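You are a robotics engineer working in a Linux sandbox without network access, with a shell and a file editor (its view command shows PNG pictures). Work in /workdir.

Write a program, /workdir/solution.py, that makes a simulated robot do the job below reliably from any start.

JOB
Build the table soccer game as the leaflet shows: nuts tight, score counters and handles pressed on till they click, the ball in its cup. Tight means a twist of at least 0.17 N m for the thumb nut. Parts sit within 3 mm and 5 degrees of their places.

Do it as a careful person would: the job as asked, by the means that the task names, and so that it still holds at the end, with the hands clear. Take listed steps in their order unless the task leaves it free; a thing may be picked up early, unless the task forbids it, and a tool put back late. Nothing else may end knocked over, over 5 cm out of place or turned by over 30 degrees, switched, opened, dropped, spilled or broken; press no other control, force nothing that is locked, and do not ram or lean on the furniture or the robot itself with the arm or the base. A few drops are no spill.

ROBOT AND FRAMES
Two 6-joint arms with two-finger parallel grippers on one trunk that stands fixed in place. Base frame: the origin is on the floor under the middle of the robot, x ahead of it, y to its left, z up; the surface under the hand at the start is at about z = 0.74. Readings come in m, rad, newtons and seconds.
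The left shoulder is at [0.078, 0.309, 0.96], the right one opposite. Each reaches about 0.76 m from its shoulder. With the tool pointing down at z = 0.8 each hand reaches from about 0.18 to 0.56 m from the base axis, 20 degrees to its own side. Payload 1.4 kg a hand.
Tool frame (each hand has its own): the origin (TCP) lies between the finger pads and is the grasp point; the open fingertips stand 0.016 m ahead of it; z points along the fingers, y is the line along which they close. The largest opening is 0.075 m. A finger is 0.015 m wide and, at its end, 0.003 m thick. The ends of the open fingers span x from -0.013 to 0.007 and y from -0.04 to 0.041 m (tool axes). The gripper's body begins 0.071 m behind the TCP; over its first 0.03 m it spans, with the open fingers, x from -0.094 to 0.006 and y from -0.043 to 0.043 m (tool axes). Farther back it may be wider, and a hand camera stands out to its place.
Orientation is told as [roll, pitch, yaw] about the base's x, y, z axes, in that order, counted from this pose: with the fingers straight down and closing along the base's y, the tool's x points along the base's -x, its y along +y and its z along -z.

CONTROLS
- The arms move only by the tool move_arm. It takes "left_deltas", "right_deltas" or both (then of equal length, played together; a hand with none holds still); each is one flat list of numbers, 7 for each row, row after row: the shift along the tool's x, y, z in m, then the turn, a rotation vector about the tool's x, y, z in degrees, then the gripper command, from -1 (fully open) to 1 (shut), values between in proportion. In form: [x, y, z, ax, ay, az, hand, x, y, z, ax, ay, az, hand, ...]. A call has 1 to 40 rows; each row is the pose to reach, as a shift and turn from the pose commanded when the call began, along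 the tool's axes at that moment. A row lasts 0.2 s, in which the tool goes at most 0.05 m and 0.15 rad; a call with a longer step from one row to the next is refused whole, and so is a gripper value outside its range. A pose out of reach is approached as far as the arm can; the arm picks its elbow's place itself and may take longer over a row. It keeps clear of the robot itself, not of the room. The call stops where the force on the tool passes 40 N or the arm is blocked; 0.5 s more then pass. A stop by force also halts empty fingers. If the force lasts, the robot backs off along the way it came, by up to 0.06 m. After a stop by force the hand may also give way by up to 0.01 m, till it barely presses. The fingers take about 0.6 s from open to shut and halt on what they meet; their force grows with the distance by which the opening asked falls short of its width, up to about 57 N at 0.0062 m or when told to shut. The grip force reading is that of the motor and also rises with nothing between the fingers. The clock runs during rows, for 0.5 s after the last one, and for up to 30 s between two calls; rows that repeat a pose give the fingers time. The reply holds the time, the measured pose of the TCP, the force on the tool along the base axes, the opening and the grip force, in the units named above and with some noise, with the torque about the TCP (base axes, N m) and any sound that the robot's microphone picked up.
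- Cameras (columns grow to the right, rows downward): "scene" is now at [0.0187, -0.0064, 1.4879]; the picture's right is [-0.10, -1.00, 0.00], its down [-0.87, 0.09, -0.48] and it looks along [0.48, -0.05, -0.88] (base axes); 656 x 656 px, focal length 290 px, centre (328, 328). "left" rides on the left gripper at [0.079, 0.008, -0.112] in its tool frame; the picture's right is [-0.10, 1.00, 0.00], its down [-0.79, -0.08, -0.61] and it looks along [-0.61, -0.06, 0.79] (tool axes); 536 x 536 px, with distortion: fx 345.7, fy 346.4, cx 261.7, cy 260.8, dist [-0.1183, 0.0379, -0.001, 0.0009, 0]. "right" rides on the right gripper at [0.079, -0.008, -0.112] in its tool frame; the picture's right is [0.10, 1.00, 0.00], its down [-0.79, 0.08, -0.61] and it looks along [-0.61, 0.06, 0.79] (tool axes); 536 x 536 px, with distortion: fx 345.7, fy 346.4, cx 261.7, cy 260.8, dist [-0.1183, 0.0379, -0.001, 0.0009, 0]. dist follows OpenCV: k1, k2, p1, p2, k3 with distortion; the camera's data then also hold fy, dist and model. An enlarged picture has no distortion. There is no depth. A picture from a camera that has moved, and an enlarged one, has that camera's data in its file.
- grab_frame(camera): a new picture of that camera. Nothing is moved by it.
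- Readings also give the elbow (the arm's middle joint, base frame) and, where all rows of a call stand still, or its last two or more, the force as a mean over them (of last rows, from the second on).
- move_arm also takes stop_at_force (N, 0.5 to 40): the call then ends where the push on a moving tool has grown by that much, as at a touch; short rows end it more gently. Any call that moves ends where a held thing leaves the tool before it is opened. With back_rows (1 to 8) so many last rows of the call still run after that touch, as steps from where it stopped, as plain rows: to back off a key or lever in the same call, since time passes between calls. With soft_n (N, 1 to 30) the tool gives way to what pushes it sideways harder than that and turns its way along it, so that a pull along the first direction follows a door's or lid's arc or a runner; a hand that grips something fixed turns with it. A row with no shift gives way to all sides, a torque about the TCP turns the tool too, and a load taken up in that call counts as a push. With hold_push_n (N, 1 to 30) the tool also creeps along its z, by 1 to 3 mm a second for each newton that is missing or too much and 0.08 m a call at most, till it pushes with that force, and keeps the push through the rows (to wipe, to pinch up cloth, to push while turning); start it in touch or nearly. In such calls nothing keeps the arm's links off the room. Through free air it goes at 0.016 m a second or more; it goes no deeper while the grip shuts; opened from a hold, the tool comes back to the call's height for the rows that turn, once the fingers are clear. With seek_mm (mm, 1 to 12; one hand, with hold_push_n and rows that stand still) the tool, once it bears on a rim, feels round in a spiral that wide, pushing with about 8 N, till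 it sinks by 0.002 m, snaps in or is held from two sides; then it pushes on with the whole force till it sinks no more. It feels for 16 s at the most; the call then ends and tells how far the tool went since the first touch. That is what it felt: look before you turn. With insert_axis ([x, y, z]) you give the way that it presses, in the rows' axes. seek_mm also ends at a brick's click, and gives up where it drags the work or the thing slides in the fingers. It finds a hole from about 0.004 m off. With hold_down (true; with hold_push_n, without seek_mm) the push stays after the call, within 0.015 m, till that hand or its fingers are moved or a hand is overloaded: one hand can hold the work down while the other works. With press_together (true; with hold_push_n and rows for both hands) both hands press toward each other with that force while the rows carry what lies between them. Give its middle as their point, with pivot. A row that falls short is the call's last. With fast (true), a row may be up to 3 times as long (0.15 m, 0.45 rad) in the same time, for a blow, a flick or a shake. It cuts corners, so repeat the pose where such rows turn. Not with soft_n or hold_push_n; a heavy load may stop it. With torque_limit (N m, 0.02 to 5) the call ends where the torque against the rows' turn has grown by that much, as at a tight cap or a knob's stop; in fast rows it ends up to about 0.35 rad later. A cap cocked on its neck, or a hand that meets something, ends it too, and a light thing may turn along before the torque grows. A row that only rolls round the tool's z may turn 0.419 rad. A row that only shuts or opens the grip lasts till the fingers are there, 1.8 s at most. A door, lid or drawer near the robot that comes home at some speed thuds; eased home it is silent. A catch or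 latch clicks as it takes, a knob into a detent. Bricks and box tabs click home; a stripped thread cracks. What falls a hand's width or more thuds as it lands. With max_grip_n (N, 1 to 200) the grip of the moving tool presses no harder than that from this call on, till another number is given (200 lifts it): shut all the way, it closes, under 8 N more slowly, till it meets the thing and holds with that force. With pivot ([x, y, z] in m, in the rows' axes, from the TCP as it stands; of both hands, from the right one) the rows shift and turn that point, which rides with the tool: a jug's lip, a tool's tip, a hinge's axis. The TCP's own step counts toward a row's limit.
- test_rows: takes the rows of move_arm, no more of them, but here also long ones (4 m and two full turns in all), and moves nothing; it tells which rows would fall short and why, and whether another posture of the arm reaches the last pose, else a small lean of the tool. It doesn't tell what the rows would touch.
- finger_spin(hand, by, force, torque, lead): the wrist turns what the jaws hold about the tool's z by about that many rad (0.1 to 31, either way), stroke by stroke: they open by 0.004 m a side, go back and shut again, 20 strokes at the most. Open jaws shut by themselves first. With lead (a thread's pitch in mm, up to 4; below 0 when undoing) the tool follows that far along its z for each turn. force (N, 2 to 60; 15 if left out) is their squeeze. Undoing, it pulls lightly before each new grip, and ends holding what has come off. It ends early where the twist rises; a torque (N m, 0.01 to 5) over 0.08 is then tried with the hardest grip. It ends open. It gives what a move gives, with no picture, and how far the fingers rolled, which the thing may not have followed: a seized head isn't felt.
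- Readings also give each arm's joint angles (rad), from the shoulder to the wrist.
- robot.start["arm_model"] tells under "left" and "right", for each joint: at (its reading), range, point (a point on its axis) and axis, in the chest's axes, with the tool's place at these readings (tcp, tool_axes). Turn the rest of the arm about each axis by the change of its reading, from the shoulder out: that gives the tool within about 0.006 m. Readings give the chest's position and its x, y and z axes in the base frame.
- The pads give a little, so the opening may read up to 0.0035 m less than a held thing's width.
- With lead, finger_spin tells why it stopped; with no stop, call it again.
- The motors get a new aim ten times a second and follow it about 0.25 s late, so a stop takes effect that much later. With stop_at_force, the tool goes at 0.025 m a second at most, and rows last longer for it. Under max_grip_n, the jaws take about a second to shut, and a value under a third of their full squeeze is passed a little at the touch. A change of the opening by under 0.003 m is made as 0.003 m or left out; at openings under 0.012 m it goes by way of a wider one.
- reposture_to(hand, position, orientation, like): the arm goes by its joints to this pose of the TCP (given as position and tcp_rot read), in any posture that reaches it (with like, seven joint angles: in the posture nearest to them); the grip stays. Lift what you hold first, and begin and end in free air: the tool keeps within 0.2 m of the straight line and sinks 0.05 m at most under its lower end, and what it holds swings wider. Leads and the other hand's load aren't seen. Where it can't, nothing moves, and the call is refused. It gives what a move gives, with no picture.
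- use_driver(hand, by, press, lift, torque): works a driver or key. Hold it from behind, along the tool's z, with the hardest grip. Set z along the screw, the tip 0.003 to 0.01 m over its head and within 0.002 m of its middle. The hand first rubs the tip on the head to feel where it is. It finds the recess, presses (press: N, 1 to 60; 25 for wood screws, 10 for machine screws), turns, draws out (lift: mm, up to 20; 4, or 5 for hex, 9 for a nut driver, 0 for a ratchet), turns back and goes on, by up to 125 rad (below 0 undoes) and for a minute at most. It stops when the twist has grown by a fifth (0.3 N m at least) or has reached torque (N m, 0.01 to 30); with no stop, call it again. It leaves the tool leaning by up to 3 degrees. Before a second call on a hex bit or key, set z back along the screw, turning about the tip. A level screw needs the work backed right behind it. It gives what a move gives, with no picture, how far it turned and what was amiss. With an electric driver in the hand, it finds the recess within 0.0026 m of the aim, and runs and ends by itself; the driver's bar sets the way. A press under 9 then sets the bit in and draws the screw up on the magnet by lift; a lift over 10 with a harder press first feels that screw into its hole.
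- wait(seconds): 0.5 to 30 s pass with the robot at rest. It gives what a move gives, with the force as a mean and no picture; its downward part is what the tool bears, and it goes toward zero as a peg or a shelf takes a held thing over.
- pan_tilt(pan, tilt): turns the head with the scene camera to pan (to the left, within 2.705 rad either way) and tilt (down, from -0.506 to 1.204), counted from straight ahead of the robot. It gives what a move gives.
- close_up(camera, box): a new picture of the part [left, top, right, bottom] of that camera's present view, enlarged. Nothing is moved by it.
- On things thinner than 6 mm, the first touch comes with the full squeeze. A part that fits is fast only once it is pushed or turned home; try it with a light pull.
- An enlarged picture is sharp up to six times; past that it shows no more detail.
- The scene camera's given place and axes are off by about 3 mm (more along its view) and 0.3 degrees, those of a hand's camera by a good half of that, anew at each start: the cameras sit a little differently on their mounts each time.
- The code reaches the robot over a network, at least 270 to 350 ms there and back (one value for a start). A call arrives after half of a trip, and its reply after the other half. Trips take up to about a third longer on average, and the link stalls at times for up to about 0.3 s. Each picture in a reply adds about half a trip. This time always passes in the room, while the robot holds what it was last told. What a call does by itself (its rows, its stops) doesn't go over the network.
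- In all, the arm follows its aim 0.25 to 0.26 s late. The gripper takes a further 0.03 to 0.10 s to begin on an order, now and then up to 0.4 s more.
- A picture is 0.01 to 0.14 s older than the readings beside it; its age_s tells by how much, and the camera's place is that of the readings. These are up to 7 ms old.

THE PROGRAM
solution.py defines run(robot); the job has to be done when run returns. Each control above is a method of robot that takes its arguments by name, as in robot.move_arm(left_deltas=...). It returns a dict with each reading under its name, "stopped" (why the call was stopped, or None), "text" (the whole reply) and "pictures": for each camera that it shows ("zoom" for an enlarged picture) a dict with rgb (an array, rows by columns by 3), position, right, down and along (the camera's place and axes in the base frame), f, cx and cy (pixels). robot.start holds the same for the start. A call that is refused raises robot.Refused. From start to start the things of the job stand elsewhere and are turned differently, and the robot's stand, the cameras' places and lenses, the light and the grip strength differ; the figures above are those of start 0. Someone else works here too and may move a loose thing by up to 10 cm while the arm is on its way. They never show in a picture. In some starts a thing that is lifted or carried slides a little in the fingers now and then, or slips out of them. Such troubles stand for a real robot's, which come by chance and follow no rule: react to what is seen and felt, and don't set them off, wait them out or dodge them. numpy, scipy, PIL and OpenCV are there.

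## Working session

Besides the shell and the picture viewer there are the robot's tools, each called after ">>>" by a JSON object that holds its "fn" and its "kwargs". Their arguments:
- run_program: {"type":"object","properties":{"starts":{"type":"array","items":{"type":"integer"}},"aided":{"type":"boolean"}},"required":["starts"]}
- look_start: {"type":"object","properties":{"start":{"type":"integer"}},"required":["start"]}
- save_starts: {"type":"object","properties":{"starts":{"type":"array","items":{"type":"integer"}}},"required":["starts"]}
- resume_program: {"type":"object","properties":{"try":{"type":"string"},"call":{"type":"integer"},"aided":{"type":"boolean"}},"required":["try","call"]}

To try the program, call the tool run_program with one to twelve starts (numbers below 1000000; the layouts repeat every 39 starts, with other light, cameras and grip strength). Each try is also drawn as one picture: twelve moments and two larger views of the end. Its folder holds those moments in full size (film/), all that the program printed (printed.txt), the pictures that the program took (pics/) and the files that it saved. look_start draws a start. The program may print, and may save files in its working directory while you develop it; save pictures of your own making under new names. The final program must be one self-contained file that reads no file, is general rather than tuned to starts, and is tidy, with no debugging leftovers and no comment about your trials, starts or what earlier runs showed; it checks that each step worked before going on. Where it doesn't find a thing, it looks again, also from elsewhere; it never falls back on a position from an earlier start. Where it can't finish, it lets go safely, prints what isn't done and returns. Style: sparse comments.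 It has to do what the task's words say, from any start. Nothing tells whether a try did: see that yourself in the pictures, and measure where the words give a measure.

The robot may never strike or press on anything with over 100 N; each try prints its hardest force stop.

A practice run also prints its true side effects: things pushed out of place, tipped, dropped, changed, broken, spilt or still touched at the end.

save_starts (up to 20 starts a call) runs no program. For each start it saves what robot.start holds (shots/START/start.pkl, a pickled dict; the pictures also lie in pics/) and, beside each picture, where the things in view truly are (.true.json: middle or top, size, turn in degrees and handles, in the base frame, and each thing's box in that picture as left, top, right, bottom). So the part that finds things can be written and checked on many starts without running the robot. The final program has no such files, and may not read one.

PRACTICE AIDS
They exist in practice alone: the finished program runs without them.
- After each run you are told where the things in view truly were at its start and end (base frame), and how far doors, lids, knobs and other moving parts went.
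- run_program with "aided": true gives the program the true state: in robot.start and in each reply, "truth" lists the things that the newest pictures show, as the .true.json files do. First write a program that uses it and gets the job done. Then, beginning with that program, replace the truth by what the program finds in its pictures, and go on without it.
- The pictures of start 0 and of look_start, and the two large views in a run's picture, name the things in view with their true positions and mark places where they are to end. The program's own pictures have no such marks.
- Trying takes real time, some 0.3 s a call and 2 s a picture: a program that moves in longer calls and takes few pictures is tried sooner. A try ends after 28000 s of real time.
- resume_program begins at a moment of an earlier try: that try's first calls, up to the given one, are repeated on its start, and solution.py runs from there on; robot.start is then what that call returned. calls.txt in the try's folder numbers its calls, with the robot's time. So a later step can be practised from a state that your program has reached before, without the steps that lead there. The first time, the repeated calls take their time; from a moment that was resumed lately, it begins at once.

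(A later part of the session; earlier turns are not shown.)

```bash
cd /workdir; cat src/k_job.py
```

```text
# ---------------------------------------------------------------- the job

class Seat:
    """A part's place in the case, and how far (mm and degrees) the part may be off it.

    The part slides in along the way by the depth; it has entered from the catch on, and may be let go the spare
    short of its place or at one of the offsets. The hand leans no more than the lean there.
    """

    def __init__(self, name, kind, place, yaw, travel, leeway, way=-Z, lean=35, offsets=()):
        self.name, self.kind, self.way, self.lean = name, kind, way, lean
        (self.depth, self.catch, self.spare), self.leeway = np.array(travel) * MM, np.array(leeway, float)
        self.local = frame(np.array(place) * MM + Z * FEET * MM, turn(Z * rad(yaw)))
        offsets = [np.eye(4), *offsets]
        self.ends = np.array([self.local @ D @ S for D in offsets for S in kind.twins])
        self.costs = np.repeat([norm(D[:3, 3]) / 0.003 + norm(rotvec(D[:3, :3])) for D in offsets], len(kind.twins))
        self.standoff = self.depth + (0.037 if kind in (HANDLE, BALL) else 0.01)
        self.thing, self.done, self.shunned = None, False, []

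    def fitting(self, arms, T):
        """The ends with the case at a pose, and what it costs to lean, come up to them and press with each grip."""
        ends, way = T @ self.ends, T[:3, :3] @ self.way
        W = np.tile(ends[:, None] @ self.kind.grasps, (1, len(arms), 1, 1))
        costs = self.costs[:, None] + np.where(tilt_of(W) > self.lean, np.inf, (tilt_of(W) / 35) ** 2)
        costs += efforts(arms, self.kind, frame(-way * self.standoff) @ ends)
        for end, grip in np.argwhere(np.isfinite(costs) & (self.kind in COUNTERS)):
            costs[end, grip] += max(32 - arms[grip // len(self.kind.grasps)].strength(W[end, grip], way), 0) / 8
        return ends, costs

    def strain(self, T):
        """How badly the case stands for this seat at each of these poses."""
        P, (x, y), yaw = T[:, :3] @ self.local[:, 3], T[:, :2, 3].T, np.arctan2(T[:, 1, 0], T[:, 0, 0])
        skew, ahead = wrap(2 * yaw) / 2, T[:, 0, 0] > 0
        aslant = {side: skew - np.arctan2(*(P - base).T[1::-1]) for side, base in BASE.items()}
        if self.kind is HANDLE:
            cost = ((P[:, 0] - 0.375) / 0.115) ** 6 + ((y + 0.04) / 0.04) ** 2 + (skew / rad(3.5) + 0.2) ** 2
        elif self.kind is BALL:
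            cost = ((x - np.where(ahead, 0.46, 0.35)) / 0.02) ** 2 + ((y + np.where(ahead, 0.03, 0.24)) / 0.04) ** 2 + (skew / rad(10) - 1.2) ** 2
        elif self.kind in RODS:
            cost = stretch(T[:, :3, 3], "left", 0.6) + stretch(P, "right", 0.53) + (aslant["right"] / rad(22)) ** 4
        else:
            far, gain = {RAIL: (0.55, 0), NUT: (0.5, 0), GOAL: (0.5, 0.06)}.get(self.kind, (0.5, 0.02))
            cost = np.minimum(*(stretch(P, side, far + gain * np.minimum(aslant[side] ** 2 / 0.25, 1)) for side in BASE))
            cost += np.exp((0.262 - P[:, 0]) / 0.005) * (self.kind in COUNTERS)
        return cost + sum(4 * np.exp(-np.sum((T - S)[:, :2, 3] ** 2, 1) / 0.02 ** 2 - (wrap(yaw - yaw_of(S)) / 0.15) ** 2) for S in self.shunned)


def stretch(P, side, far):
    """How awkward it is for an arm to work at these points."""
    r = norm(P[:, :2] - BASE[side][:2], axis=1)
    return np.exp((r - far) / 0.008) + np.exp((0.19 - r) / 0.01) + np.exp((0.246 - P[:, 0]) / 0.005)


def slot(kind, x, yaw):
    """A rod's place; one picked up lying on its side goes in with its men's feet toward the middle."""
    rolled = frame(R=turn(Y * np.pi / 2 * np.sign(x) * np.cos(rad(yaw))))
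    return Seat(kind.name, kind, (x, 0, 50), yaw, (7, 4.5, 2.6), (2.5, 15, 2.5, 2, 60, 2), lean=46, offsets=[rolled])


def handle_seat(rod):
    """The handle's place with the rod pushed to its stop."""
    x, outward = rod.local[0, 3] / MM, round(rod.local[1, 1])
    seat = Seat(f"handle of the {rod.name}", HANDLE, (x, 146 * outward, 50), 90 - 90 * outward, (20.5, 4, 2), (3, 6, 3, 5, 60, 5), -Y * outward, 10)
    seat.rod = rod
    return seat


def between(A, B, t):
    return frame(A[:3, 3] + t * (B[:3, 3] - A[:3, 3]), A[:3, :3] @ turn(t * rotvec(A[:3, :3].T @ B[:3, :3])))


class Job(Hands):
    def __init__(self, robot):
        super().__init__(robot)
        goals = [Seat("goal", GOAL, (x, 0, 30), yaw, (44, 3.5, 1.5), (3, 2.5, 2.5, 4, 4, 4)) for x, yaw in ((-154.3, 180), (154.3, 0))]
        reds, blues = [slot(RODS[2], -100, 0), slot(RODS[3], 34, 0)], [slot(RODS[0], -34, 180), slot(RODS[1], 100, 180)]
        rails = [Seat("side rail", RAIL, (0, y, 60), 0, (24, 4, 1.5), (2.5, 2.5, 2.5, 5, 1, 1)) for y in (89, -89)]
        nuts = [Seat("thumb nut", NUT, (x, y, 78), 0, (6, 2.8, 2.6), (2.5, 2.5, 4, 8, 8, 360)) for x in (-132, 132) for y in (89, -89)]
        counters = [Seat(kind.name, kind, (x, 0, 55.5), 0, (7, 2.5, 3.5), (2.5, 2.5, 2.5, 3, 5, 3), lean=16) for kind, x in zip(COUNTERS, (-144, 144))]
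        cup = Seat("ball", BALL, (*CUP, 43.5), 0, (0, -1.5, 3), (3, 3, 4, 360, 360, 360), lean=50, offsets=[frame(Z * h * MM) for h in (4, 8, 12, 16)])
        self.steps = [goals, reds, blues, rails, nuts, counters, [handle_seat(rod) for rod in reds + blues], [cup]]

    def seats(self):
        return [seat for step in self.steps for seat in step]

    def loose_parts(self, kind=None):
        seated = [seat.thing for seat in self.seats()]
        return [t for t in self.things if t not in seated and t.kind in (*LOOSE, *RODS) and kind in (None, t.kind)]

    def build(self):
        self.survey()
        checkpoint(self, True)
        for step in self.steps:
            self.work_through(step)

    def work_through(self, step):
        """Fills a step's seats: of two slots the farther first, else the one that is handiest as the case stands."""
        def urgency(seat):
            if seat.kind in RODS:
                return -put(self.case.pose, seat.local[:3, 3])[0]
            return seat.strain(self.case.pose[None])[0]

        while not all(seat.done for seat in step):
            self.complete(min((seat for seat in step if not seat.done), key=urgency))

    def complete(self, seat):
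        for attempt in range(9):
            try:
                if attempt:
                    self.regroup()
                if attempt in (3, 5, 7):
                    seat.shunned.append(self.case.pose)
                self.bring_case(seat)
                if seat.thing is None:
                    self.mount(seat)
                if seat.kind is NUT:
                    self.screw(seat)
                if seat.kind is HANDLE:
                    self.clamp(seat)
                    self.centre(seat)
                seat.done = True
                log("DONE", seat.name)
                checkpoint(self)
                return
            except Trouble as trouble:
                log("TROUBLE", trouble)
                print(f"{seat.name}: {trouble}")
        raise Trouble(f"the {seat.name} could not be fitted")

    # ------------------------------------------------------------ moving the case

    def barred(self, T):
        """The cells that must be free for the case, with all that is on it, to be dragged to a pose and used there."""
        parts = [self.case] + [seat.thing for seat in self.seats() if seat.thing]
        parts = [(part.body, inv(self.case.pose) @ part.pose) for part in parts]
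        swept = footprint([(body, between(self.case.pose, T, t) @ local) for body, local in parts for t in np.linspace(0, 1, 9)])
        return (distance_from(swept) < 0.01) | (distance_from(footprint([(CASE.body, T)])) < 0.02)

    def in_the_way(self, barred):
        return [t for t in self.loose_parts() if t.base is None and t.kind is not RING and barred[cells(put(t.pose, t.body.p))].any()]

    def shoving(self, T):
        """For each of these poses, how hard the case would crowd the ring or the rack on its way there."""
        start, costs = self.case.pose, 0
        spots = [(t.pose[:3, 3], 0.028) for t in self.things if t.kind is RING] + [(p, 0.1) for p in self.rack.box()[::2]]
        share = np.linspace(0, 1, 9)[:, None]
        spin = np.exp(-1j * (yaw_of(start) + share * wrap(np.arctan2(T[:, 1, 0], T[:, 0, 0]) - yaw_of(start))))
        for point, margin in spots:
            p = spin * ((point - start[:3, 3] - share[..., None] * (T - start)[:, :3, 3]) @ [1, 1j, 0])
            clear = np.maximum(np.abs(p.real) - 0.176, np.abs(p.imag) - 0.095)
            costs += (np.maximum(np.minimum(margin, clear[0]) - clear.min(0), 0) / 0.003) ** 2
        return costs

    def choose_stand(self, seat):
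        """Where the case should stand for a seat, and if it can for later ones: on the table, with little to clear away."""
        start, inland = self.case.pose, distance_from(~self.table)
        T = np.array([flat(0, 0, yaw + np.pi * (start[0, 0] < 0)) for yaw in rad(range(-42, 43, 3))])
        places = GROUND[84:184:2, 152:320:4].reshape(-1, 1, 3)
        T = np.tile(T, (len(places), 1, 1, 1))
        T[..., :3, 3] = places
        footing = np.min([inland[cells(T @ np.r_[foot * MM, 1])] for foot in box(-130, 130, -75, 75, 0, 0)[0]], 0)
        T, footing = T[footing > 0.003], footing[footing > 0.003]
        costs = seat.strain(T) + sum(np.minimum(other.strain(T) / 1.5, 1) ** 2 for other in self.seats() if not other.done and other is not seat)
        costs += self.shoving(T) + np.exp((0.007 - footing) / 0.003) + 0.5 * ~self.table[cells(T @ seat.local[:, 3])]
        costs += 2 * norm((T - start)[:, :2, 3], axis=1) + 0.6 * norm((T - start)[:, :2, 0], axis=1)
        best = np.inf, start
        order = np.argsort(costs)
        for i in np.r_[order[:100], order[100:1000:5], order[1000:10000:30]]:
            if costs[i] < best[0]:
                clearing = sum({RAIL: 1.5, BALL: 1.2}.get(t.kind, 0.7) + 10 * t.stuck for t in self.in_the_way(self.barred(T[i])))
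                best = min(best, (costs[i] + clearing, T[i]), key=lambda offer: offer[0])
        log("stand", seat.name, round(best[0], 1), best[1][:2, 3] * 1000, round(np.degrees(yaw_of(best[1]))), seat.strain(np.array([start, best[1]])))
        return best[1]

    def bring_case(self, seat):
        case = self.case
        if seat.strain(case.pose[None])[0] < 1.5:
            return
        stand, rise = self.choose_stand(seat), MM
        for _ in range(5):
            off, (now, then) = gap(stand, case.pose), seat.strain(np.array([case.pose, stand]))
            if now < then + 1 or norm(off[:2]) + 0.15 * abs(off[5]) < 0.005:
                return
            self.clear(self.barred(stand))
            riders = [seat.thing for seat in self.seats()]
            hop = route(self.arms, self.room(case), case, (stand[None], [0]), there=self.room(case, *riders))
            if hop is None:
                raise Trouble("the case cannot be gripped")
            if self.take(case, hop):
                start, off = case.pose, gap(case.pose, stand)
                steps = int(norm(off[:2]) / 0.015 + abs(off[5]) / 0.06) + 1
                poses = [shifted(between(start, stand, min(t / steps, 1)), Z * (rise if t < steps else MM)) @ inv(case.local)
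                         for t in range(1, steps + 3)]
                if not self.haul(hop.arm, poses, 3 * unit((poses[0] - hop.arm.pose)[:3, 3])):
                    rise = 0.009
                case.move(CASE.settled(case.pose))
                self.let_go(hop.arm, hop.openings[1])
            self.find_case()
            log("case off", mmd(gap(stand, case.pose)))

    def removal(self, thing, barred=False):
        """A carry that takes a thing to a free spot, if there is one."""
        placed, _, costs = free_spots(thing.kind, self.taken(thing) | barred)
        return route(self.arms, self.room(thing), thing, (placed, costs + 4 * norm(placed[:, :3, 3] - BASE["right"], axis=1)))

    def clear(self, barred):
        for _ in range(30):
            in_way = self.in_the_way(barred)
            if not in_way:
                return
            for thing in in_way:
                hop = self.removal(thing, barred)
                if hop:
                    if self.take(thing, hop):
                        self.lay(thing, hop.pose, hop.openings[1])
                    break
            else:
                if not any(self.fetch(thing) for thing in in_way):
                    break
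        for thing in in_way:
            thing.stuck = True
        raise Trouble("the way for the case could not be cleared")

    # ------------------------------------------------------------ putting parts in their places

    def stopovers(self, thing):
        """Where a thing may be set down on its way: a rod in the empty slots, the rest on the table."""
        if thing.kind not in RODS:
            return [], free_spots(thing.kind, self.taken(thing))
        used = [t.local[0, 3] / MM for t in self.things if t.kind in RODS and t.base is self.case and t is not thing]
        slots = [slot(thing.kind, x, yaw) for x in SLOTS for yaw in (0, 180) if all(abs(x - u) > 10 for u in used)]
        slots, placed, costs = zip(*((seat, *end) for seat in slots for end in zip(*seat.fitting(self.arms, self.case.pose))))
        return slots, (np.array(placed), self.case.pose @ np.array([seat.local for seat in slots]), np.array(costs) + 1)

    def mount(self, seat):
        """Brings a part of the right kind to its seat, in as many carries as it takes."""
        for _ in range(16):
            parts = [thing for thing in self.loose_parts(seat.kind) if thing.doubts < 5]
            parts, offers = parts or [self.hunt(seat.kind, self.case.pose[:3, 3])], []
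            for thing in parts:
                slots, stops = self.stopovers(thing)
                hop = route(self.arms, self.room(thing), thing, seat.fitting(self.arms, CASE.settled(self.case.pose)), stops)
                if hop:
                    offers.append((hop, thing, slots))
            if not offers:
                if not any(thing.base is None and not self.removal(thing) and self.fetch(thing) for thing in parts):
                    seat.shunned.append(self.case.pose)
                    raise Trouble("it cannot be brought to its place")
                continue
            hop, thing, slots = min(offers, key=lambda offer: offer[0].cost + offer[1].doubts)
            if not thing.faced:
                self.face(thing)
            elif not self.take(thing, hop):
                continue
            elif hop.stop < 0:
                if self.insert(thing, seat, hop):
                    seat.thing = thing
                    return
            elif slots:
                self.insert(thing, slots[hop.stop], hop)
            else:
                self.lay(thing, hop.pose, hop.openings[1])
        raise Trouble("it does not stay in its place")

    def insert(self, thing, seat, hop):
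        """Puts the thing in the hand into a seat and lets go. True if it then shows there."""
        arm, way = hop.arm, self.case.pose[:3, :3] @ seat.way
        local = min(seat.ends, key=lambda local: norm(gap(self.case.pose @ local, hop.pose)))
        before = shifted(self.case.pose @ local @ inv(thing.local), -way * (seat.standoff + 0.002))
        self.travel(arm, arm.lifted(before, 0))
        home = self.enter(thing, seat, local) and self.slide(thing, seat, local)
        if home and seat.kind in COUNTERS:
            home = thing.fast = self.press({arm: way}, min(arm.strength(arm.pose, way), 36))
        if not home and arm.holding():
            self.misses.append(hop.pose @ hop.grasp)
            thing.faced, thing.doubts = seat.kind not in (GOAL, HANDLE), 1
            arm.glide(arm.lifted(before, 0), 0.3)
            raise Trouble("it did not go in")
        thing.move(thing.pose, self.case)
        self.let_go(arm, hop.openings[1])
        if self.seated(thing, seat, self.sight(arm, thing)) or thing.fast or self.inspect(thing, seat):
            return thing.fast or seat.kind not in COUNTERS
        if not self.locate(thing):
            self.recover(thing)
        return False

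    def seated(self, thing, seat, views):
        """Measures a part that should lie in a seat, and tells whether it does."""
        local = min((seat.local @ S for S in seat.kind.twins), key=lambda local: norm(gap(self.case.pose @ local, thing.pose)))
        spread = np.minimum(seat.leeway, 12) * 0.6
        found, *wider = (self.measure(thing, views[::-1], loose(k * spread[:3], k * spread[3:]), self.case.pose @ local) for k in (1, 3))
        found = max(found, *wider, key=lambda fit: fit.score + 0.06 * (fit is found))
        thing.move(found.pose, self.case)
        off = gap(local, thing.local)
        log("seated", seat.name, mmd(off), round(found.score, 2))
        return found.score > 0.45 and np.all(np.abs(np.r_[off[:3] / MM, np.degrees(off[3:])]) < seat.leeway)

    def inspect(self, thing, seat):
        """Looks at a seat from above."""
        arm = self.overlook(put(self.case.pose, seat.local[:3, 3]), 0.27)[0].arm
        return self.seated(thing, seat, self.sight(arm, thing))

    # ------------------------------------------------------------ nuts and handles

    def screw(self, seat):
        """Turns a nut down stroke by stroke, till the wrist lags by the twist that it meets or the hardest grip slips."""
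        nut, home = seat.thing, shifted(seat.local, -Z * 0.006)
        arm, poses = stroke(self.arms, self.room(nut), put(self.case.pose, home[:3, 3]))
        if arm is None:
            raise Trouble("it cannot be turned")
        log("stroke", arm.side, len(poses) * 6, tilt_of(poses[0]).round())
        height, squeeze, lags, first, slips = (nut.local - home)[2, 3], 36, [0.8], 0, 0
        arm.opening = 0.042
        self.travel(arm, arm.lifted(frame(nut.pose[:3, 3]) @ poses[0], 0.025))
        for count in range(60):
            W = frame(put(self.case.pose, home[:3, 3] + Z * np.clip(height, 0, 0.006))) @ poses
            path = np.array([arm.reading_for(T) for T in W])
            at = norm(path - arm.q, axis=1).argmin()
            if count:
                arm.follow(arm.paced([arm.q, *path[np.linspace(at, first, abs(at - first) + 1).round().astype(int)]], 2.4), fast=True)
            else:
                arm.glide(W[0], 0.25)
            miss = gap(W[first], arm.pose)
            arm.shut(max_grip_n=squeeze)
            width, lag, slipped = arm.width, None, False
            if 0.02 < width < 0.028:
                aims = arm.bear(arm.paced(list(path[first:]), 1.6), -2 * Z)
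                if arm.send(aims + aims[-1:] * 2, fast=True):
                    lag = np.degrees(arm.q - arm.aim)[5]
                slipped = arm.width < width - 0.002
            arm.relax()
            arm.grip(0.042)
            if not arm.exact:
                arm.anchor()
            found = self.measure(nut, self.sight(arm, nut)[::-1], loose([1, 1, 2], [1, 1, 0]), self.case.pose @ shifted(home, Z * height))
            nut.move(found.pose, self.case)
            height = (nut.local - home)[2, 3]
            twist = 0 if lag is None else rad(lag - min(np.median(lags), 1.2)) * STIFFNESS[5]
            log("  stroke", count, "miss", miss[:3] * 1000, "width %.1f lag %.2f twist %.2f squeeze %d height %.1f score %.2f" % (width * 1000, lag or -9, twist, squeeze, height * 1000, found.score))
            if found.score < 0.4 and lag is None:
                seat.thing = None
                raise Trouble("it came off")
            slips += slipped and height < 0.0025
            if twist > 0.26 and height < 0.0025 or slips > 3:
                return
            if twist > 0.12 or slipped:
                squeeze, first = min(squeeze + 7, 57), len(poses) - 5
            elif lag is not None:
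                lags.append(lag)
                first = 0
        raise Trouble("it does not get tight")

    def clamp(self, seat):
        """Squeezes a handle onto its rod between the shut fingers of both hands."""
        if seat.thing.fast:
            return
        rod, x, outward = seat.rod.thing, seat.local[0, 3], -seat.way[1]
        rod.move(self.case.pose @ shifted(seat.rod.local, seat.way * 0.012), self.case)
        faces = [((x, -0.098 * outward, 0.0645), -seat.way, -0.12), (put(seat.thing.local, Y * 0.031), seat.way, 0.02)]
        loads, limit, room = {}, 38, self.room()
        for point, way, slope in faces:
            way = self.case.pose[:3, :3] @ way
            arm = self.left if way[1] < 0 else self.right
            T, force = poke(arm, room, put(self.case.pose, point), way)
            if T is None:
                raise Trouble("it cannot be pressed")
            local, bias = inv(self.case.pose) @ T, np.zeros(3)
            arm.opening = 0
            self.travel(arm, shifted(T, -0.02 * way), alone=not loads)
            self.sight(arm, seat.thing)
            for _ in range(5):
                T = shifted(self.case.pose @ local, -0.003 * way)
                arm.peck(shifted(T, -bias), way)
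                miss = (arm.pose - T)[:3, 3]
                bias += 0.8 * miss
                log("  poke", arm.side, round(force), miss * 1000)
                if norm(miss) < 0.002:
                    break
            loads[arm], limit = unit(way + Z * slope), min(limit, force)
        seat.thing.fast = self.press(loads, limit)
        for arm, way in loads.items():
            arm.glide(shifted(arm.pose, -0.015 * way), 0.4, rest=0)
            self.let_go(arm, 0)
        self.find_case()
        if not seat.thing.fast:
            raise Trouble("it did not click")

    def centre(self, seat):
        """Draws a rod back to the middle by its handle, which also shows that the handle holds."""
        handle, rod = seat.thing, seat.rod.thing
        for _ in range(5):
            handle.move(rod.pose @ frame(Y * 0.1575), rod)
            if abs(rod.local[1, 3]) < 0.0025:
                return
            shift = -rod.local[1, 3] * self.case.pose[:3, 1]
            hop = route(self.arms, self.room(handle), handle, (shifted(handle.pose, shift)[None], [0]))
            if hop and self.take(handle, hop):
                self.haul(hop.arm, [shifted(hop.arm.pose, shift * share) for share in (0.6, 1, 1, 1)], unit(shift))
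                handle.move(handle.pose, self.case)
                self.let_go(hop.arm, hop.openings[1])
            self.inspect(rod, seat.rod)

    def finish(self):
        """Sets down what the hands hold, and takes them out of the way."""
        for arm in sorted(self.arms, key=lambda arm: self.load(arm) is None):
            try:
                if self.load(arm) and arm.holding():
                    self.put_down(self.load(arm))
            except Trouble:
                arm.glide(shifted(arm.pose, Z * (TABLE - self.load(arm).box()[:, 2].min())), 0.3, stop_at_force=8)
            if self.load(arm):
                self.things.remove(self.load(arm))
            try:
                self.let_go(arm, arm.opening or OPEN)
                self.park(arm)
            except Trouble as trouble:
                print(f"The {arm.side} arm could not be parked: {trouble}")


def run(robot):
    job = Job(robot)
    try:
        job.build()
    except Trouble as trouble:
        print(f"Stopped, as {trouble}.")
    job.finish()
    missing = [seat.name for seat in job.seats() if not seat.done]
    print("Not done: " + ", ".join(missing) if missing else "The game is built.")
```

```bash
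cd /workdir; cat src/j_hands.py
```

```text
# ---------------------------------------------------------------- handling things

def hollow(kind, view, T, end, others):
    """Whether the goal's side or the handle's end that faces the camera is the open one; None if that is unclear."""
    if kind is GOAL:
        P = np.array([(15 * end, y, z) for y in range(-16, 17, 2) for z in range(-18, -3)]) * MM
    else:
        P = np.array([(x / 2, 31 * end, z / 2) for x in range(-12, 13) for z in range(-12, 13)]) * MM
    if view.shows(put(T, P), others).mean() < 0.9:
        return None
    colours = view.sample(view.pixels(put(T, P)))
    if kind is GOAL:
        rg, gb, light = ratios(colours)
        return np.median(rg + gb) > 0.2 * np.percentile(light, 90) / np.percentile(light, 20)
    grey = cv2.GaussianBlur(colours.mean(-1).reshape(25, 25), (0, 0), 1.5).ravel() + 1
    darkest = grey[norm(P[:, ::2], axis=1) < 0.004].min() / np.median(grey)
    return None if 0.62 < darkest < 0.82 else darkest < 0.82


class Hands(Scene):
    """Finding, taking, carrying and setting down."""

    def taken(self, *but):
        return footprint(self.bodies(*but)) | ~self.table | (self.heights > 0)

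    def measure(self, thing, views, spread, T=None):
        """Fits a thing's pose. Its apparent size, which blur and shadows falsify, counts for little."""
        T = thing.pose if T is None else T
        ray = T[:3, :3].T @ (T[:3, 3] - views[0].pose[:3, 3]) * 0.35 * MM / thing.kind.radius
        wide = spread + np.pad(np.outer(ray, ray), (0, 3))
        others = self.bodies(thing)
        found = fit(views, thing.body, T, wide, others, thing.kind.tint, 0.4)
        likeness, found.shown = views[0].likeness(thing.kind, found.pose, others)
        found.score = np.sqrt(found.edges * min(likeness / 0.7, 1))
        found.pose = nudge(T, spread @ np.linalg.solve(wide, gap(T, found.pose)))
        log("  fit", thing.kind.name, mmd(gap(T, found.pose)), round(found.score, 2), '=', round(found.edges, 2), round(likeness, 2), round(found.count))
        return found

    def check(self, thing, views):
        """Whether a thing at rest shows about where it should; its pose is then corrected."""
        racked = thing.kind in RODS and thing.base is not None and thing.pose[2, 2] > 0.7
        for mm in (2.5, 8):
            spread = resting(thing.pose, mm, mm * (thing.kind.yaws > 1) * min(0.04 / thing.kind.radius, 1), 1.2)
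            found = self.measure(thing, views, spread + racked * loose(0, [0, 2 * mm, 0]))
            if found.score > max(0.58 - 0.08 * thing.doubts, 0.42):
                roll = gap(thing.pose, found.pose)[4] * racked
                thing.move(nudge(found.pose, [0, 0, 0, 0, -roll, 0]), thing.base)
                if found.score > 0.8:
                    thing.doubts = min(thing.doubts, 2)
                return True
        return False

    def hunt(self, kind, around):
        """Searches ever farther from a point for a thing of this kind that is not yet known."""
        views, ghosts = [], []
        for radius, least in ((0.04, 0.25), (0.12, 0.2), (0.28, 0.17), (1.5, 0.12)):
            wanted = (norm(CELLS - around[:2], axis=2) < radius + kind.radius) & (distance_from(self.table) < 0.02) & (REACH < 0.8)
            bases = [(base, floors) for base, floors in ((self.case, (0.015, 0.025, 0.06, 0.07)), (self.rack, (0.01, 0.05)))
                     if (wanted & footprint([(base.body, base.pose)])).any()]
            for rank, arm in enumerate(self.nearest(around)):
                new = list(self.sweep(arm, wanted, 10, views, 0.25 if radius + kind.radius < 0.1 else 0.31))
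                views += new
                if not views or rank and not new:
                    continue
                offers = [offer for base, floors in [(None, (0.0,)), *bases]
                          for offer in self.candidates(Chart(views, self.bodies(), base), kind, 4 if base else 12, floors=floors)]
                for worth, thing in sorted(offers, key=lambda offer: -offer[0]):
                    place = thing.pose[:3, 3]
                    log("  offer", kind.name, place * 1000, round(np.degrees(yaw_of(thing.pose))), round(worth, 2), bool(thing.base))
                    if worth > least and norm((place - around)[:2]) < radius + 0.015 and all(norm(place - p) > 0.008 for p in ghosts):
                        self.things.append(thing)
                        if thing.base is None or self.locate(thing):
                            log("found", kind.name, thing.pose[:3, 3] * 1000, round(np.degrees(yaw_of(thing.pose))), round(worth, 2))
                            return thing
                        self.things.remove(thing)
                        ghosts.append(place)
        raise Trouble(f"a {kind.name} was not found")

    def locate(self, thing):
        """Measures from two sides a thing that may lie at any height and slant. False if it does not show."""
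        views = self.overlook(thing.pose[:3, 3], 0.24, 2)
        found = self.measure(thing, views, resting(thing.pose, 6, 4 * (thing.kind.yaws > 1), 8, 8))
        if found.score > 0.5:
            thing.move(found.pose, thing.base)
        return found.score > 0.5

    def recover(self, thing):
        """Forgets a thing that is not where it was thought to be, and finds it again."""
        if thing is not self.case and not thing.fast:
            self.things.remove(thing)
            self.hunt(thing.kind, thing.pose[:3, 3]).doubts = thing.doubts + 1

    def find_case(self):
        case = self.case
        for distance in (0.3, 0.4, 0.45):
            views = self.overlook(case.pose[:3, 3], distance)
            best = self.measure(case, views, resting(case.pose, 8, 4))
            if best.score < 0.72:
                best = max(best, find_landmark(views[0], CASE), key=lambda found: found.score)
            if best.score > 0.55:
                return case.move(CASE.settled(best.pose))
        raise Trouble("the case was not found")

    def face(self, thing):
        """Looks from the side to learn which way round a goal or a handle lies."""
        axis, middle, room = int(thing.kind is HANDLE), thing.pose[:3, 3], self.room()
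        if abs(thing.pose[2, axis]) > 0.7:
            thing.faced = True
            return
        yaws = np.degrees(np.arctan2(*thing.pose[1::-1, axis])) + np.array([0, -20, 20, -40, 40])
        offers = [(arm, T) for distance in (0.22, 0.3) for arm in self.nearest(middle)
                  for T in arm.viewpoints(middle, distance, (45, 55), np.r_[yaws, yaws + 180])]
        offers = ((arm, T) for arm, T in offers if room.around(hand_at(75), T) > 0.015 and self.headroom(T, hand_at(75).corners) > -0.07)
        for arm, T in itertools.islice(offers, 0, 30, 5):
            arm.opening = OPEN
            self.travel(arm, T)
            view = self.look(arm, thing.box(0.015))
            if not self.check(thing, [view]):
                break
            end = np.sign(put(inv(thing.pose), view.pose[:3, 3])[axis])
            opened = hollow(thing.kind, view, thing.pose, end, self.bodies(thing))
            log("  face", thing.kind.name, end, opened)
            if opened is not None:
                thing.move(thing.pose @ frame(R=HALF["z"]) if opened == (end > 0) else thing.pose, thing.base)
                thing.faced = True
                return
        self.recover(thing)

    def take(self, thing, hop):
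        """Grips a thing. False if it lay elsewhere than thought, so that the grip has to be chosen anew."""
        arm, planned = hop.arm, thing.pose
        arm.opening = OPEN
        self.travel(arm, arm.lifted(planned @ hop.grasp, 0.06))
        if not self.check(thing, [self.look(arm, thing.box(0.02))]):
            self.misses.append(planned @ hop.grasp)
            self.recover(thing)
            return False
        if norm(thing.box() - put(planned, put(inv(thing.pose), thing.box())), axis=1).max() > 0.008:
            return False
        arm.opening = hop.openings[0]
        play, rise = (arm.opening - hop.width) / 2, put(thing.pose, thing.body.corners)[:, 2].max() + 0.003
        rise = max(rise - put(thing.pose @ hop.grasp, hand_at(75).corners)[:, 2].min(), 0.008)
        arm.glide(arm.lifted(thing.pose @ hop.grasp, rise + 0.009), 0.7, rest=0)
        bias = np.zeros(3)
        for _ in range(6):
            W = shifted(thing.pose @ hop.grasp, Z * rise)
            arm.peck(shifted(W, -bias), -Z)
            bias += 0.8 * (arm.pose - W)[:3, 3]
            self.check(thing, [self.look(arm, thing.box(0.01))])
            miss = gap(shifted(thing.pose @ hop.grasp, Z * rise), arm.pose)
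            log("  hover", mmd(miss))
            if abs(miss[1]) < max(play - 0.002, 0.0008) and norm(miss[[0, 2]]) < 0.004:
                break
        W = thing.pose @ hop.grasp
        arm.peck(shifted(W, Z * rise - bias), -Z, rise)
        log("  at grasp", mmd(gap(W, arm.pose)))
        if 0.0012 < -gap(W, arm.pose)[2] < 0.006:
            arm.ramp(arm.aim + arm.reading_for(W) - arm.q)
            log("  at grasp again", mmd(gap(W, arm.pose)))
        if arm.pose[2, 3] - W[2, 3] < 0.004:
            arm.shut(max_grip_n=thing.kind.squeeze)
            log("  width", arm.width * 1000, hop.width * 1000, mmd(gap(W, arm.pose)))
            if hop.width - 0.005 < arm.width < hop.width + 0.0035:
                slid = gap(np.eye(4), inv(arm.pose) @ W) * [1, 0, 1, 0, 1, 0]
                thing.move(arm.pose @ nudge(np.eye(4), slid) @ inv(hop.grasp), arm)
                thing.gripped, thing.rested, thing.doubts = thing.local, planned, 0
                return True
        thing.doubts += 1
        self.misses.append(W)
        self.let_go(arm, hop.openings[0])
        if thing.base is None:
            self.recover(thing)
        return False

    def let_go(self, arm, opening):
        arm.relax()
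        arm.grip(opening)
        arm.glide(arm.lifted(arm.pose, 0.035), 0.4, rest=0)

    def feel(self, thing, views):
        """Measures how a thing sits in the hand."""
        arm = thing.base
        pinch = inv(thing.gripped) @ frame(PAD)
        J = np.kron(np.eye(2), pinch[:3, :3])
        J[:3, 3:] = np.cross(np.eye(3), pinch[:3, 3]) @ pinch[:3, :3]
        near, far = (J @ loose([mm, 1, mm], [0.7, degrees, 1]) @ J.T for mm, degrees in ((1.5, 1.5), (5, 6)))
        found = self.measure(thing, views, near, arm.pose @ thing.gripped)
        if found.score < 0.7:
            slipped = self.measure(thing, views, far)
            if slipped.score > found.score + 0.06:
                found, thing.gripped = slipped, inv(arm.pose) @ slipped.pose
        if found.score > 0.45:
            thing.move(found.pose, arm)

    def lay(self, thing, pose, opening):
        arm = thing.base
        self.travel(arm, arm.lifted(pose @ inv(thing.local), 0.02))
        if arm.width < 0.002:
            raise Trouble(f"the {thing.kind.name} was dropped")
        self.feel(thing, [self.look(arm, thing.box(0.005))])
        arm.glide(shifted(pose @ inv(thing.local), -Z * 0.003), 0.25, free=False)
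        log("  laid", mmd(gap(pose, thing.pose)))
        thing.move(thing.kind.settled(thing.pose))
        thing.faced &= thing.kind is not GOAL or thing.pose[2, :3] @ thing.rested[2, :3] > 0.7
        self.let_go(arm, opening)

    def put_down(self, thing):
        """Lays the thing in a hand on a free spot nearby, as low as the fingers allow."""
        arm, room = thing.base, self.room(thing)
        placed, _, costs = free_spots(thing.kind, self.taken(thing))
        rises = np.maximum(-underside(placed @ inv(thing.local), arm.hand), 0)
        placed[:, 2, 3] += rises
        W = placed @ inv(thing.local)
        costs = costs + tilt_of(W) / 20 + 3 * norm((W - arm.pose)[:, :3, 3], axis=1) + 300 * rises
        for i in np.argsort(costs):
            if arm.slack(W[i]) > 0.05 and roomy(arm.side, W[i]):
                opening = widest(room, W[i], arm.width)[0]
                if opening:
                    return self.lay(thing, placed[i], opening)
        raise Trouble(f"there is no room for the {thing.kind.name}")

    def regroup(self):
        """Frees the hands after a mishap, and looks for what may have moved."""
        for arm in self.arms:
            if self.load(arm) is None and self.headroom(arm.pose, arm.hand.corners) < -0.01:
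                self.let_go(arm, arm.opening)
        for arm in self.arms:
            thing = self.load(arm)
            if thing and arm.holding():
                self.put_down(thing)
            elif thing:
                self.recover(thing)
        for thing in self.things:
            thing.doubts = min(thing.doubts, 3)
        self.find_case()

    def haul(self, arm, poses, force):
        """Drags what the hand grips, and adds what the load holds back to the commands. False if it sticks."""
        arm.ramp(arm.aim + arm.effort(arm.q, force))
        came = all(arm.ramp(arm.reading_for(T) + arm.aim - arm.q, 3) and norm((arm.pose - T)[:3, 3]) < 0.028 for T in poses)
        arm.relax()
        return came

    def fetch(self, thing):
        """Drags a thing that no hand can grip where it lies."""
        fixed = footprint([(t.body, t.pose) for t in self.things if t.kind in (CASE, RACK, RING)]) | (distance_from(self.table) > 0.02)
        plan = tow(self.arms, self.room(thing), thing, fixed, self.taken(thing))
        if plan is None:
            return False
        (arm, W, shift), planned = plan, thing.pose
        log("tow", thing.kind.name, arm.side, W[:3, 3] * 1000, tilt_of(W).round(), shift * 1000)
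        arm.opening = OPEN
        self.travel(arm, arm.lifted(W, 0.04))
        self.misses.append(W)
        if not self.check(thing, [self.look(arm, thing.box(0.02))]):
            self.recover(thing)
            return True
        W = shifted(W, (thing.pose - planned)[:3, 3])
        arm.grip(0)
        arm.glide(shifted(W, -Z * MM), 0.2, free=False)
        aims = arm.bear(arm.line(W, shifted(W, shift), 0.2), 2 * unit(shift) - 5 * Z)
        arm.ramp(aims[0], 6)
        arm.send(aims + aims[-1:])
        log("  towed", mmd(gap(shifted(W, shift), arm.pose)))
        thing.move(shifted(thing.pose, (arm.pose - W)[:3, 3] * [1, 1, 0]))
        self.let_go(arm, 0)
        self.recover(thing)
        return True

    # ------------------------------------------------------------ fitting parts into the case

    def sight(self, arm, thing):
        """Measures the case, and a thing in the hand, in the same pictures."""
        views = [self.look(arm), self.look(arm, thing.box(0.02))]
        for mm in (1.5, 8):
            found = self.measure(self.case, views, loose(mm, [0.4, 0.4, mm / 3]))
            if found.score > 0.72:
                self.case.move(found.pose)
                break
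        if found.score < 0.4 and found.shown > 0.25 or found.edges < 0.5 and found.count > 25:
            raise Trouble("the case is not where it was")
        if thing.base is arm and arm.width > 0.002:
            self.feel(thing, views[::-1])
        return views

    def enter(self, thing, seat, local):
        """Lines the thing in the hand up with a seat, and pecks at it till it has found its way in."""
        def peck(aside, depth):
            W = shifted(self.case.pose @ local, aside) @ inv(thing.local)
            arm.peck(frame(W[:3, 3] - bias[0], turn(-bias[1]) @ W[:3, :3]), way, depth)
            miss, twist = (arm.pose - W)[:3, 3], rotvec(arm.pose[:3, :3] @ W[:3, :3].T)
            bias[:] += 0.3 * np.array([miss - way * (miss @ way), way * (twist @ way)]) if depth else 0.7 * np.array([miss, twist])
            self.sight(arm, thing)
            off = (thing.pose - self.case.pose @ local)[:3, 3]
            log("  peck", round(depth * 1000), "sunk", round((off @ way + seat.depth) * 1000, 1), "track", miss * 1000, "off", mmd(gap(self.case.pose @ local, thing.pose)))
            return off @ way + seat.depth, norm((off - way * (off @ way)) @ (self.case.pose @ seat.local)[:3, :3] / seat.leeway[:3] / MM)

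        def hopeless():
            return arm.width < 0.002 or arm.slack(self.case.pose @ local @ inv(thing.local)) < 0

        arm, bias, way = thing.base, np.zeros((2, 3)), self.case.pose[:3, :3] @ seat.way
        self.sight(arm, thing)
        for _ in range(3):
            if hopeless() or peck(-way * (seat.depth + 0.003), 0)[1] < 0.8:
                break
        for attempt in range(14):
            if hopeless():
                return False
            aside = MM * np.sqrt(max(attempt - 2, 0)) * 0.9 * turn(way * 2.4 * attempt) @ self.case.pose[:3, 0]
            sunk, astray = peck(aside - way * seat.depth, seat.catch + 0.004)
            if sunk > seat.catch and astray < (2 if seat.depth else 0.8):
                return True
        return False

    def slide(self, thing, seat, local):
        """Slides the thing in the hand on to its place, and shakes it where it sticks. False if it stays stuck."""
        arm, bias, way = thing.base, np.zeros(3), self.case.pose[:3, :3] @ seat.way
        for attempt in range(6):
            miss = (thing.pose - self.case.pose @ local)[:3, 3]
            log("  slide", round(-miss @ way * 1000, 1), mmd(gap(self.case.pose @ local, thing.pose)))
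            home = -miss @ way < seat.spare + 0.0003 * (attempt - 1)
            if home or attempt == 5 or arm.width < 0.002:
                return home
            bias += 0.7 * (miss - way * (miss @ way)) * (attempt > 0)
            W = self.case.pose @ local @ inv(thing.local)
            aims = arm.leading(arm.line(arm.pose, shifted(W, -bias), 0.12))
            push = arm.effort(arm.q, way * (attempt + 1) * (0.7 - 0.6 * way[2]))
            shake = [RUN_UP * 0.3 * attempt * np.array([1, 0, 0, 0, 1, 1]) * s for s in (1, 1, -1, -1, 1, 1, -1, -1, 0) if attempt > 1]
            arm.send(aims + [aims[-1] + push + s for s in shake + [0, 0]])
            if (W - arm.pose)[:3, 3] @ way > seat.spare:
                self.sight(arm, thing)

    def press(self, loads, limit):
        """Pushes ever harder with each arm along its way, up to a limit. True once something clicks."""
        starts, first, ways = {arm: arm.pose for arm in loads}, next(iter(loads)), np.array(list(loads.values()))
        clicks, leads = first.clicks, {arm: np.clip(arm.aim - arm.q, -1.2 * RUN_UP, 1.2 * RUN_UP) for arm in loads}
        for force in np.r_[1, 2, 4, np.arange(6, limit, 3), limit, limit]:
            moved = np.array([(arm.strained - starts[arm])[:3, 3] for arm in loads])
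            along = np.sum(moved * ways, 1, keepdims=True)
            astray = moved - ways * along
            if first.clicks > clicks or norm(astray, axis=1).max() > 0.01 or np.abs(along).max() > 0.03:
                break
            postures = {arm: arm.reading_for(shifted(starts[arm], shift)) for arm, shift in zip(loads, ways * along.mean() - astray)}
            aims = {arm: q + leads[arm] + arm.effort(q, loads[arm] * force) for arm, q in postures.items()}
            rows = 2 + int(max(np.abs(aim - arm.aim).max() for arm, aim in aims.items()) / 0.03)
            if not drive({arm: [*np.linspace(arm.aim, aim, rows + 1)[1:], aim] for arm, aim in aims.items()}):
                break
            log("  press", round(force, 1), [((arm.strained - starts[arm])[:3, 3] * 1000, arm.reply[arm.side + "_contact_force"]) for arm in loads])
        else:
            if first.clicks == clicks and limit < 30:
                drive({arm: [arm.aim] * 15 for arm in loads}, hold_push_n=30, press_together=len(loads) > 1)
                log("  held", [((arm.strained - starts[arm])[:3, 3] * 1000, arm.reply[arm.side + "_contact_force"]) for arm in loads], first.reply["text"][:300])
                for arm in loads:
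                    arm.anchor()
        drive({arm: list(np.linspace(arm.aim, arm.q, 7)[1:]) for arm in loads})
        return first.clicks > clicks
```

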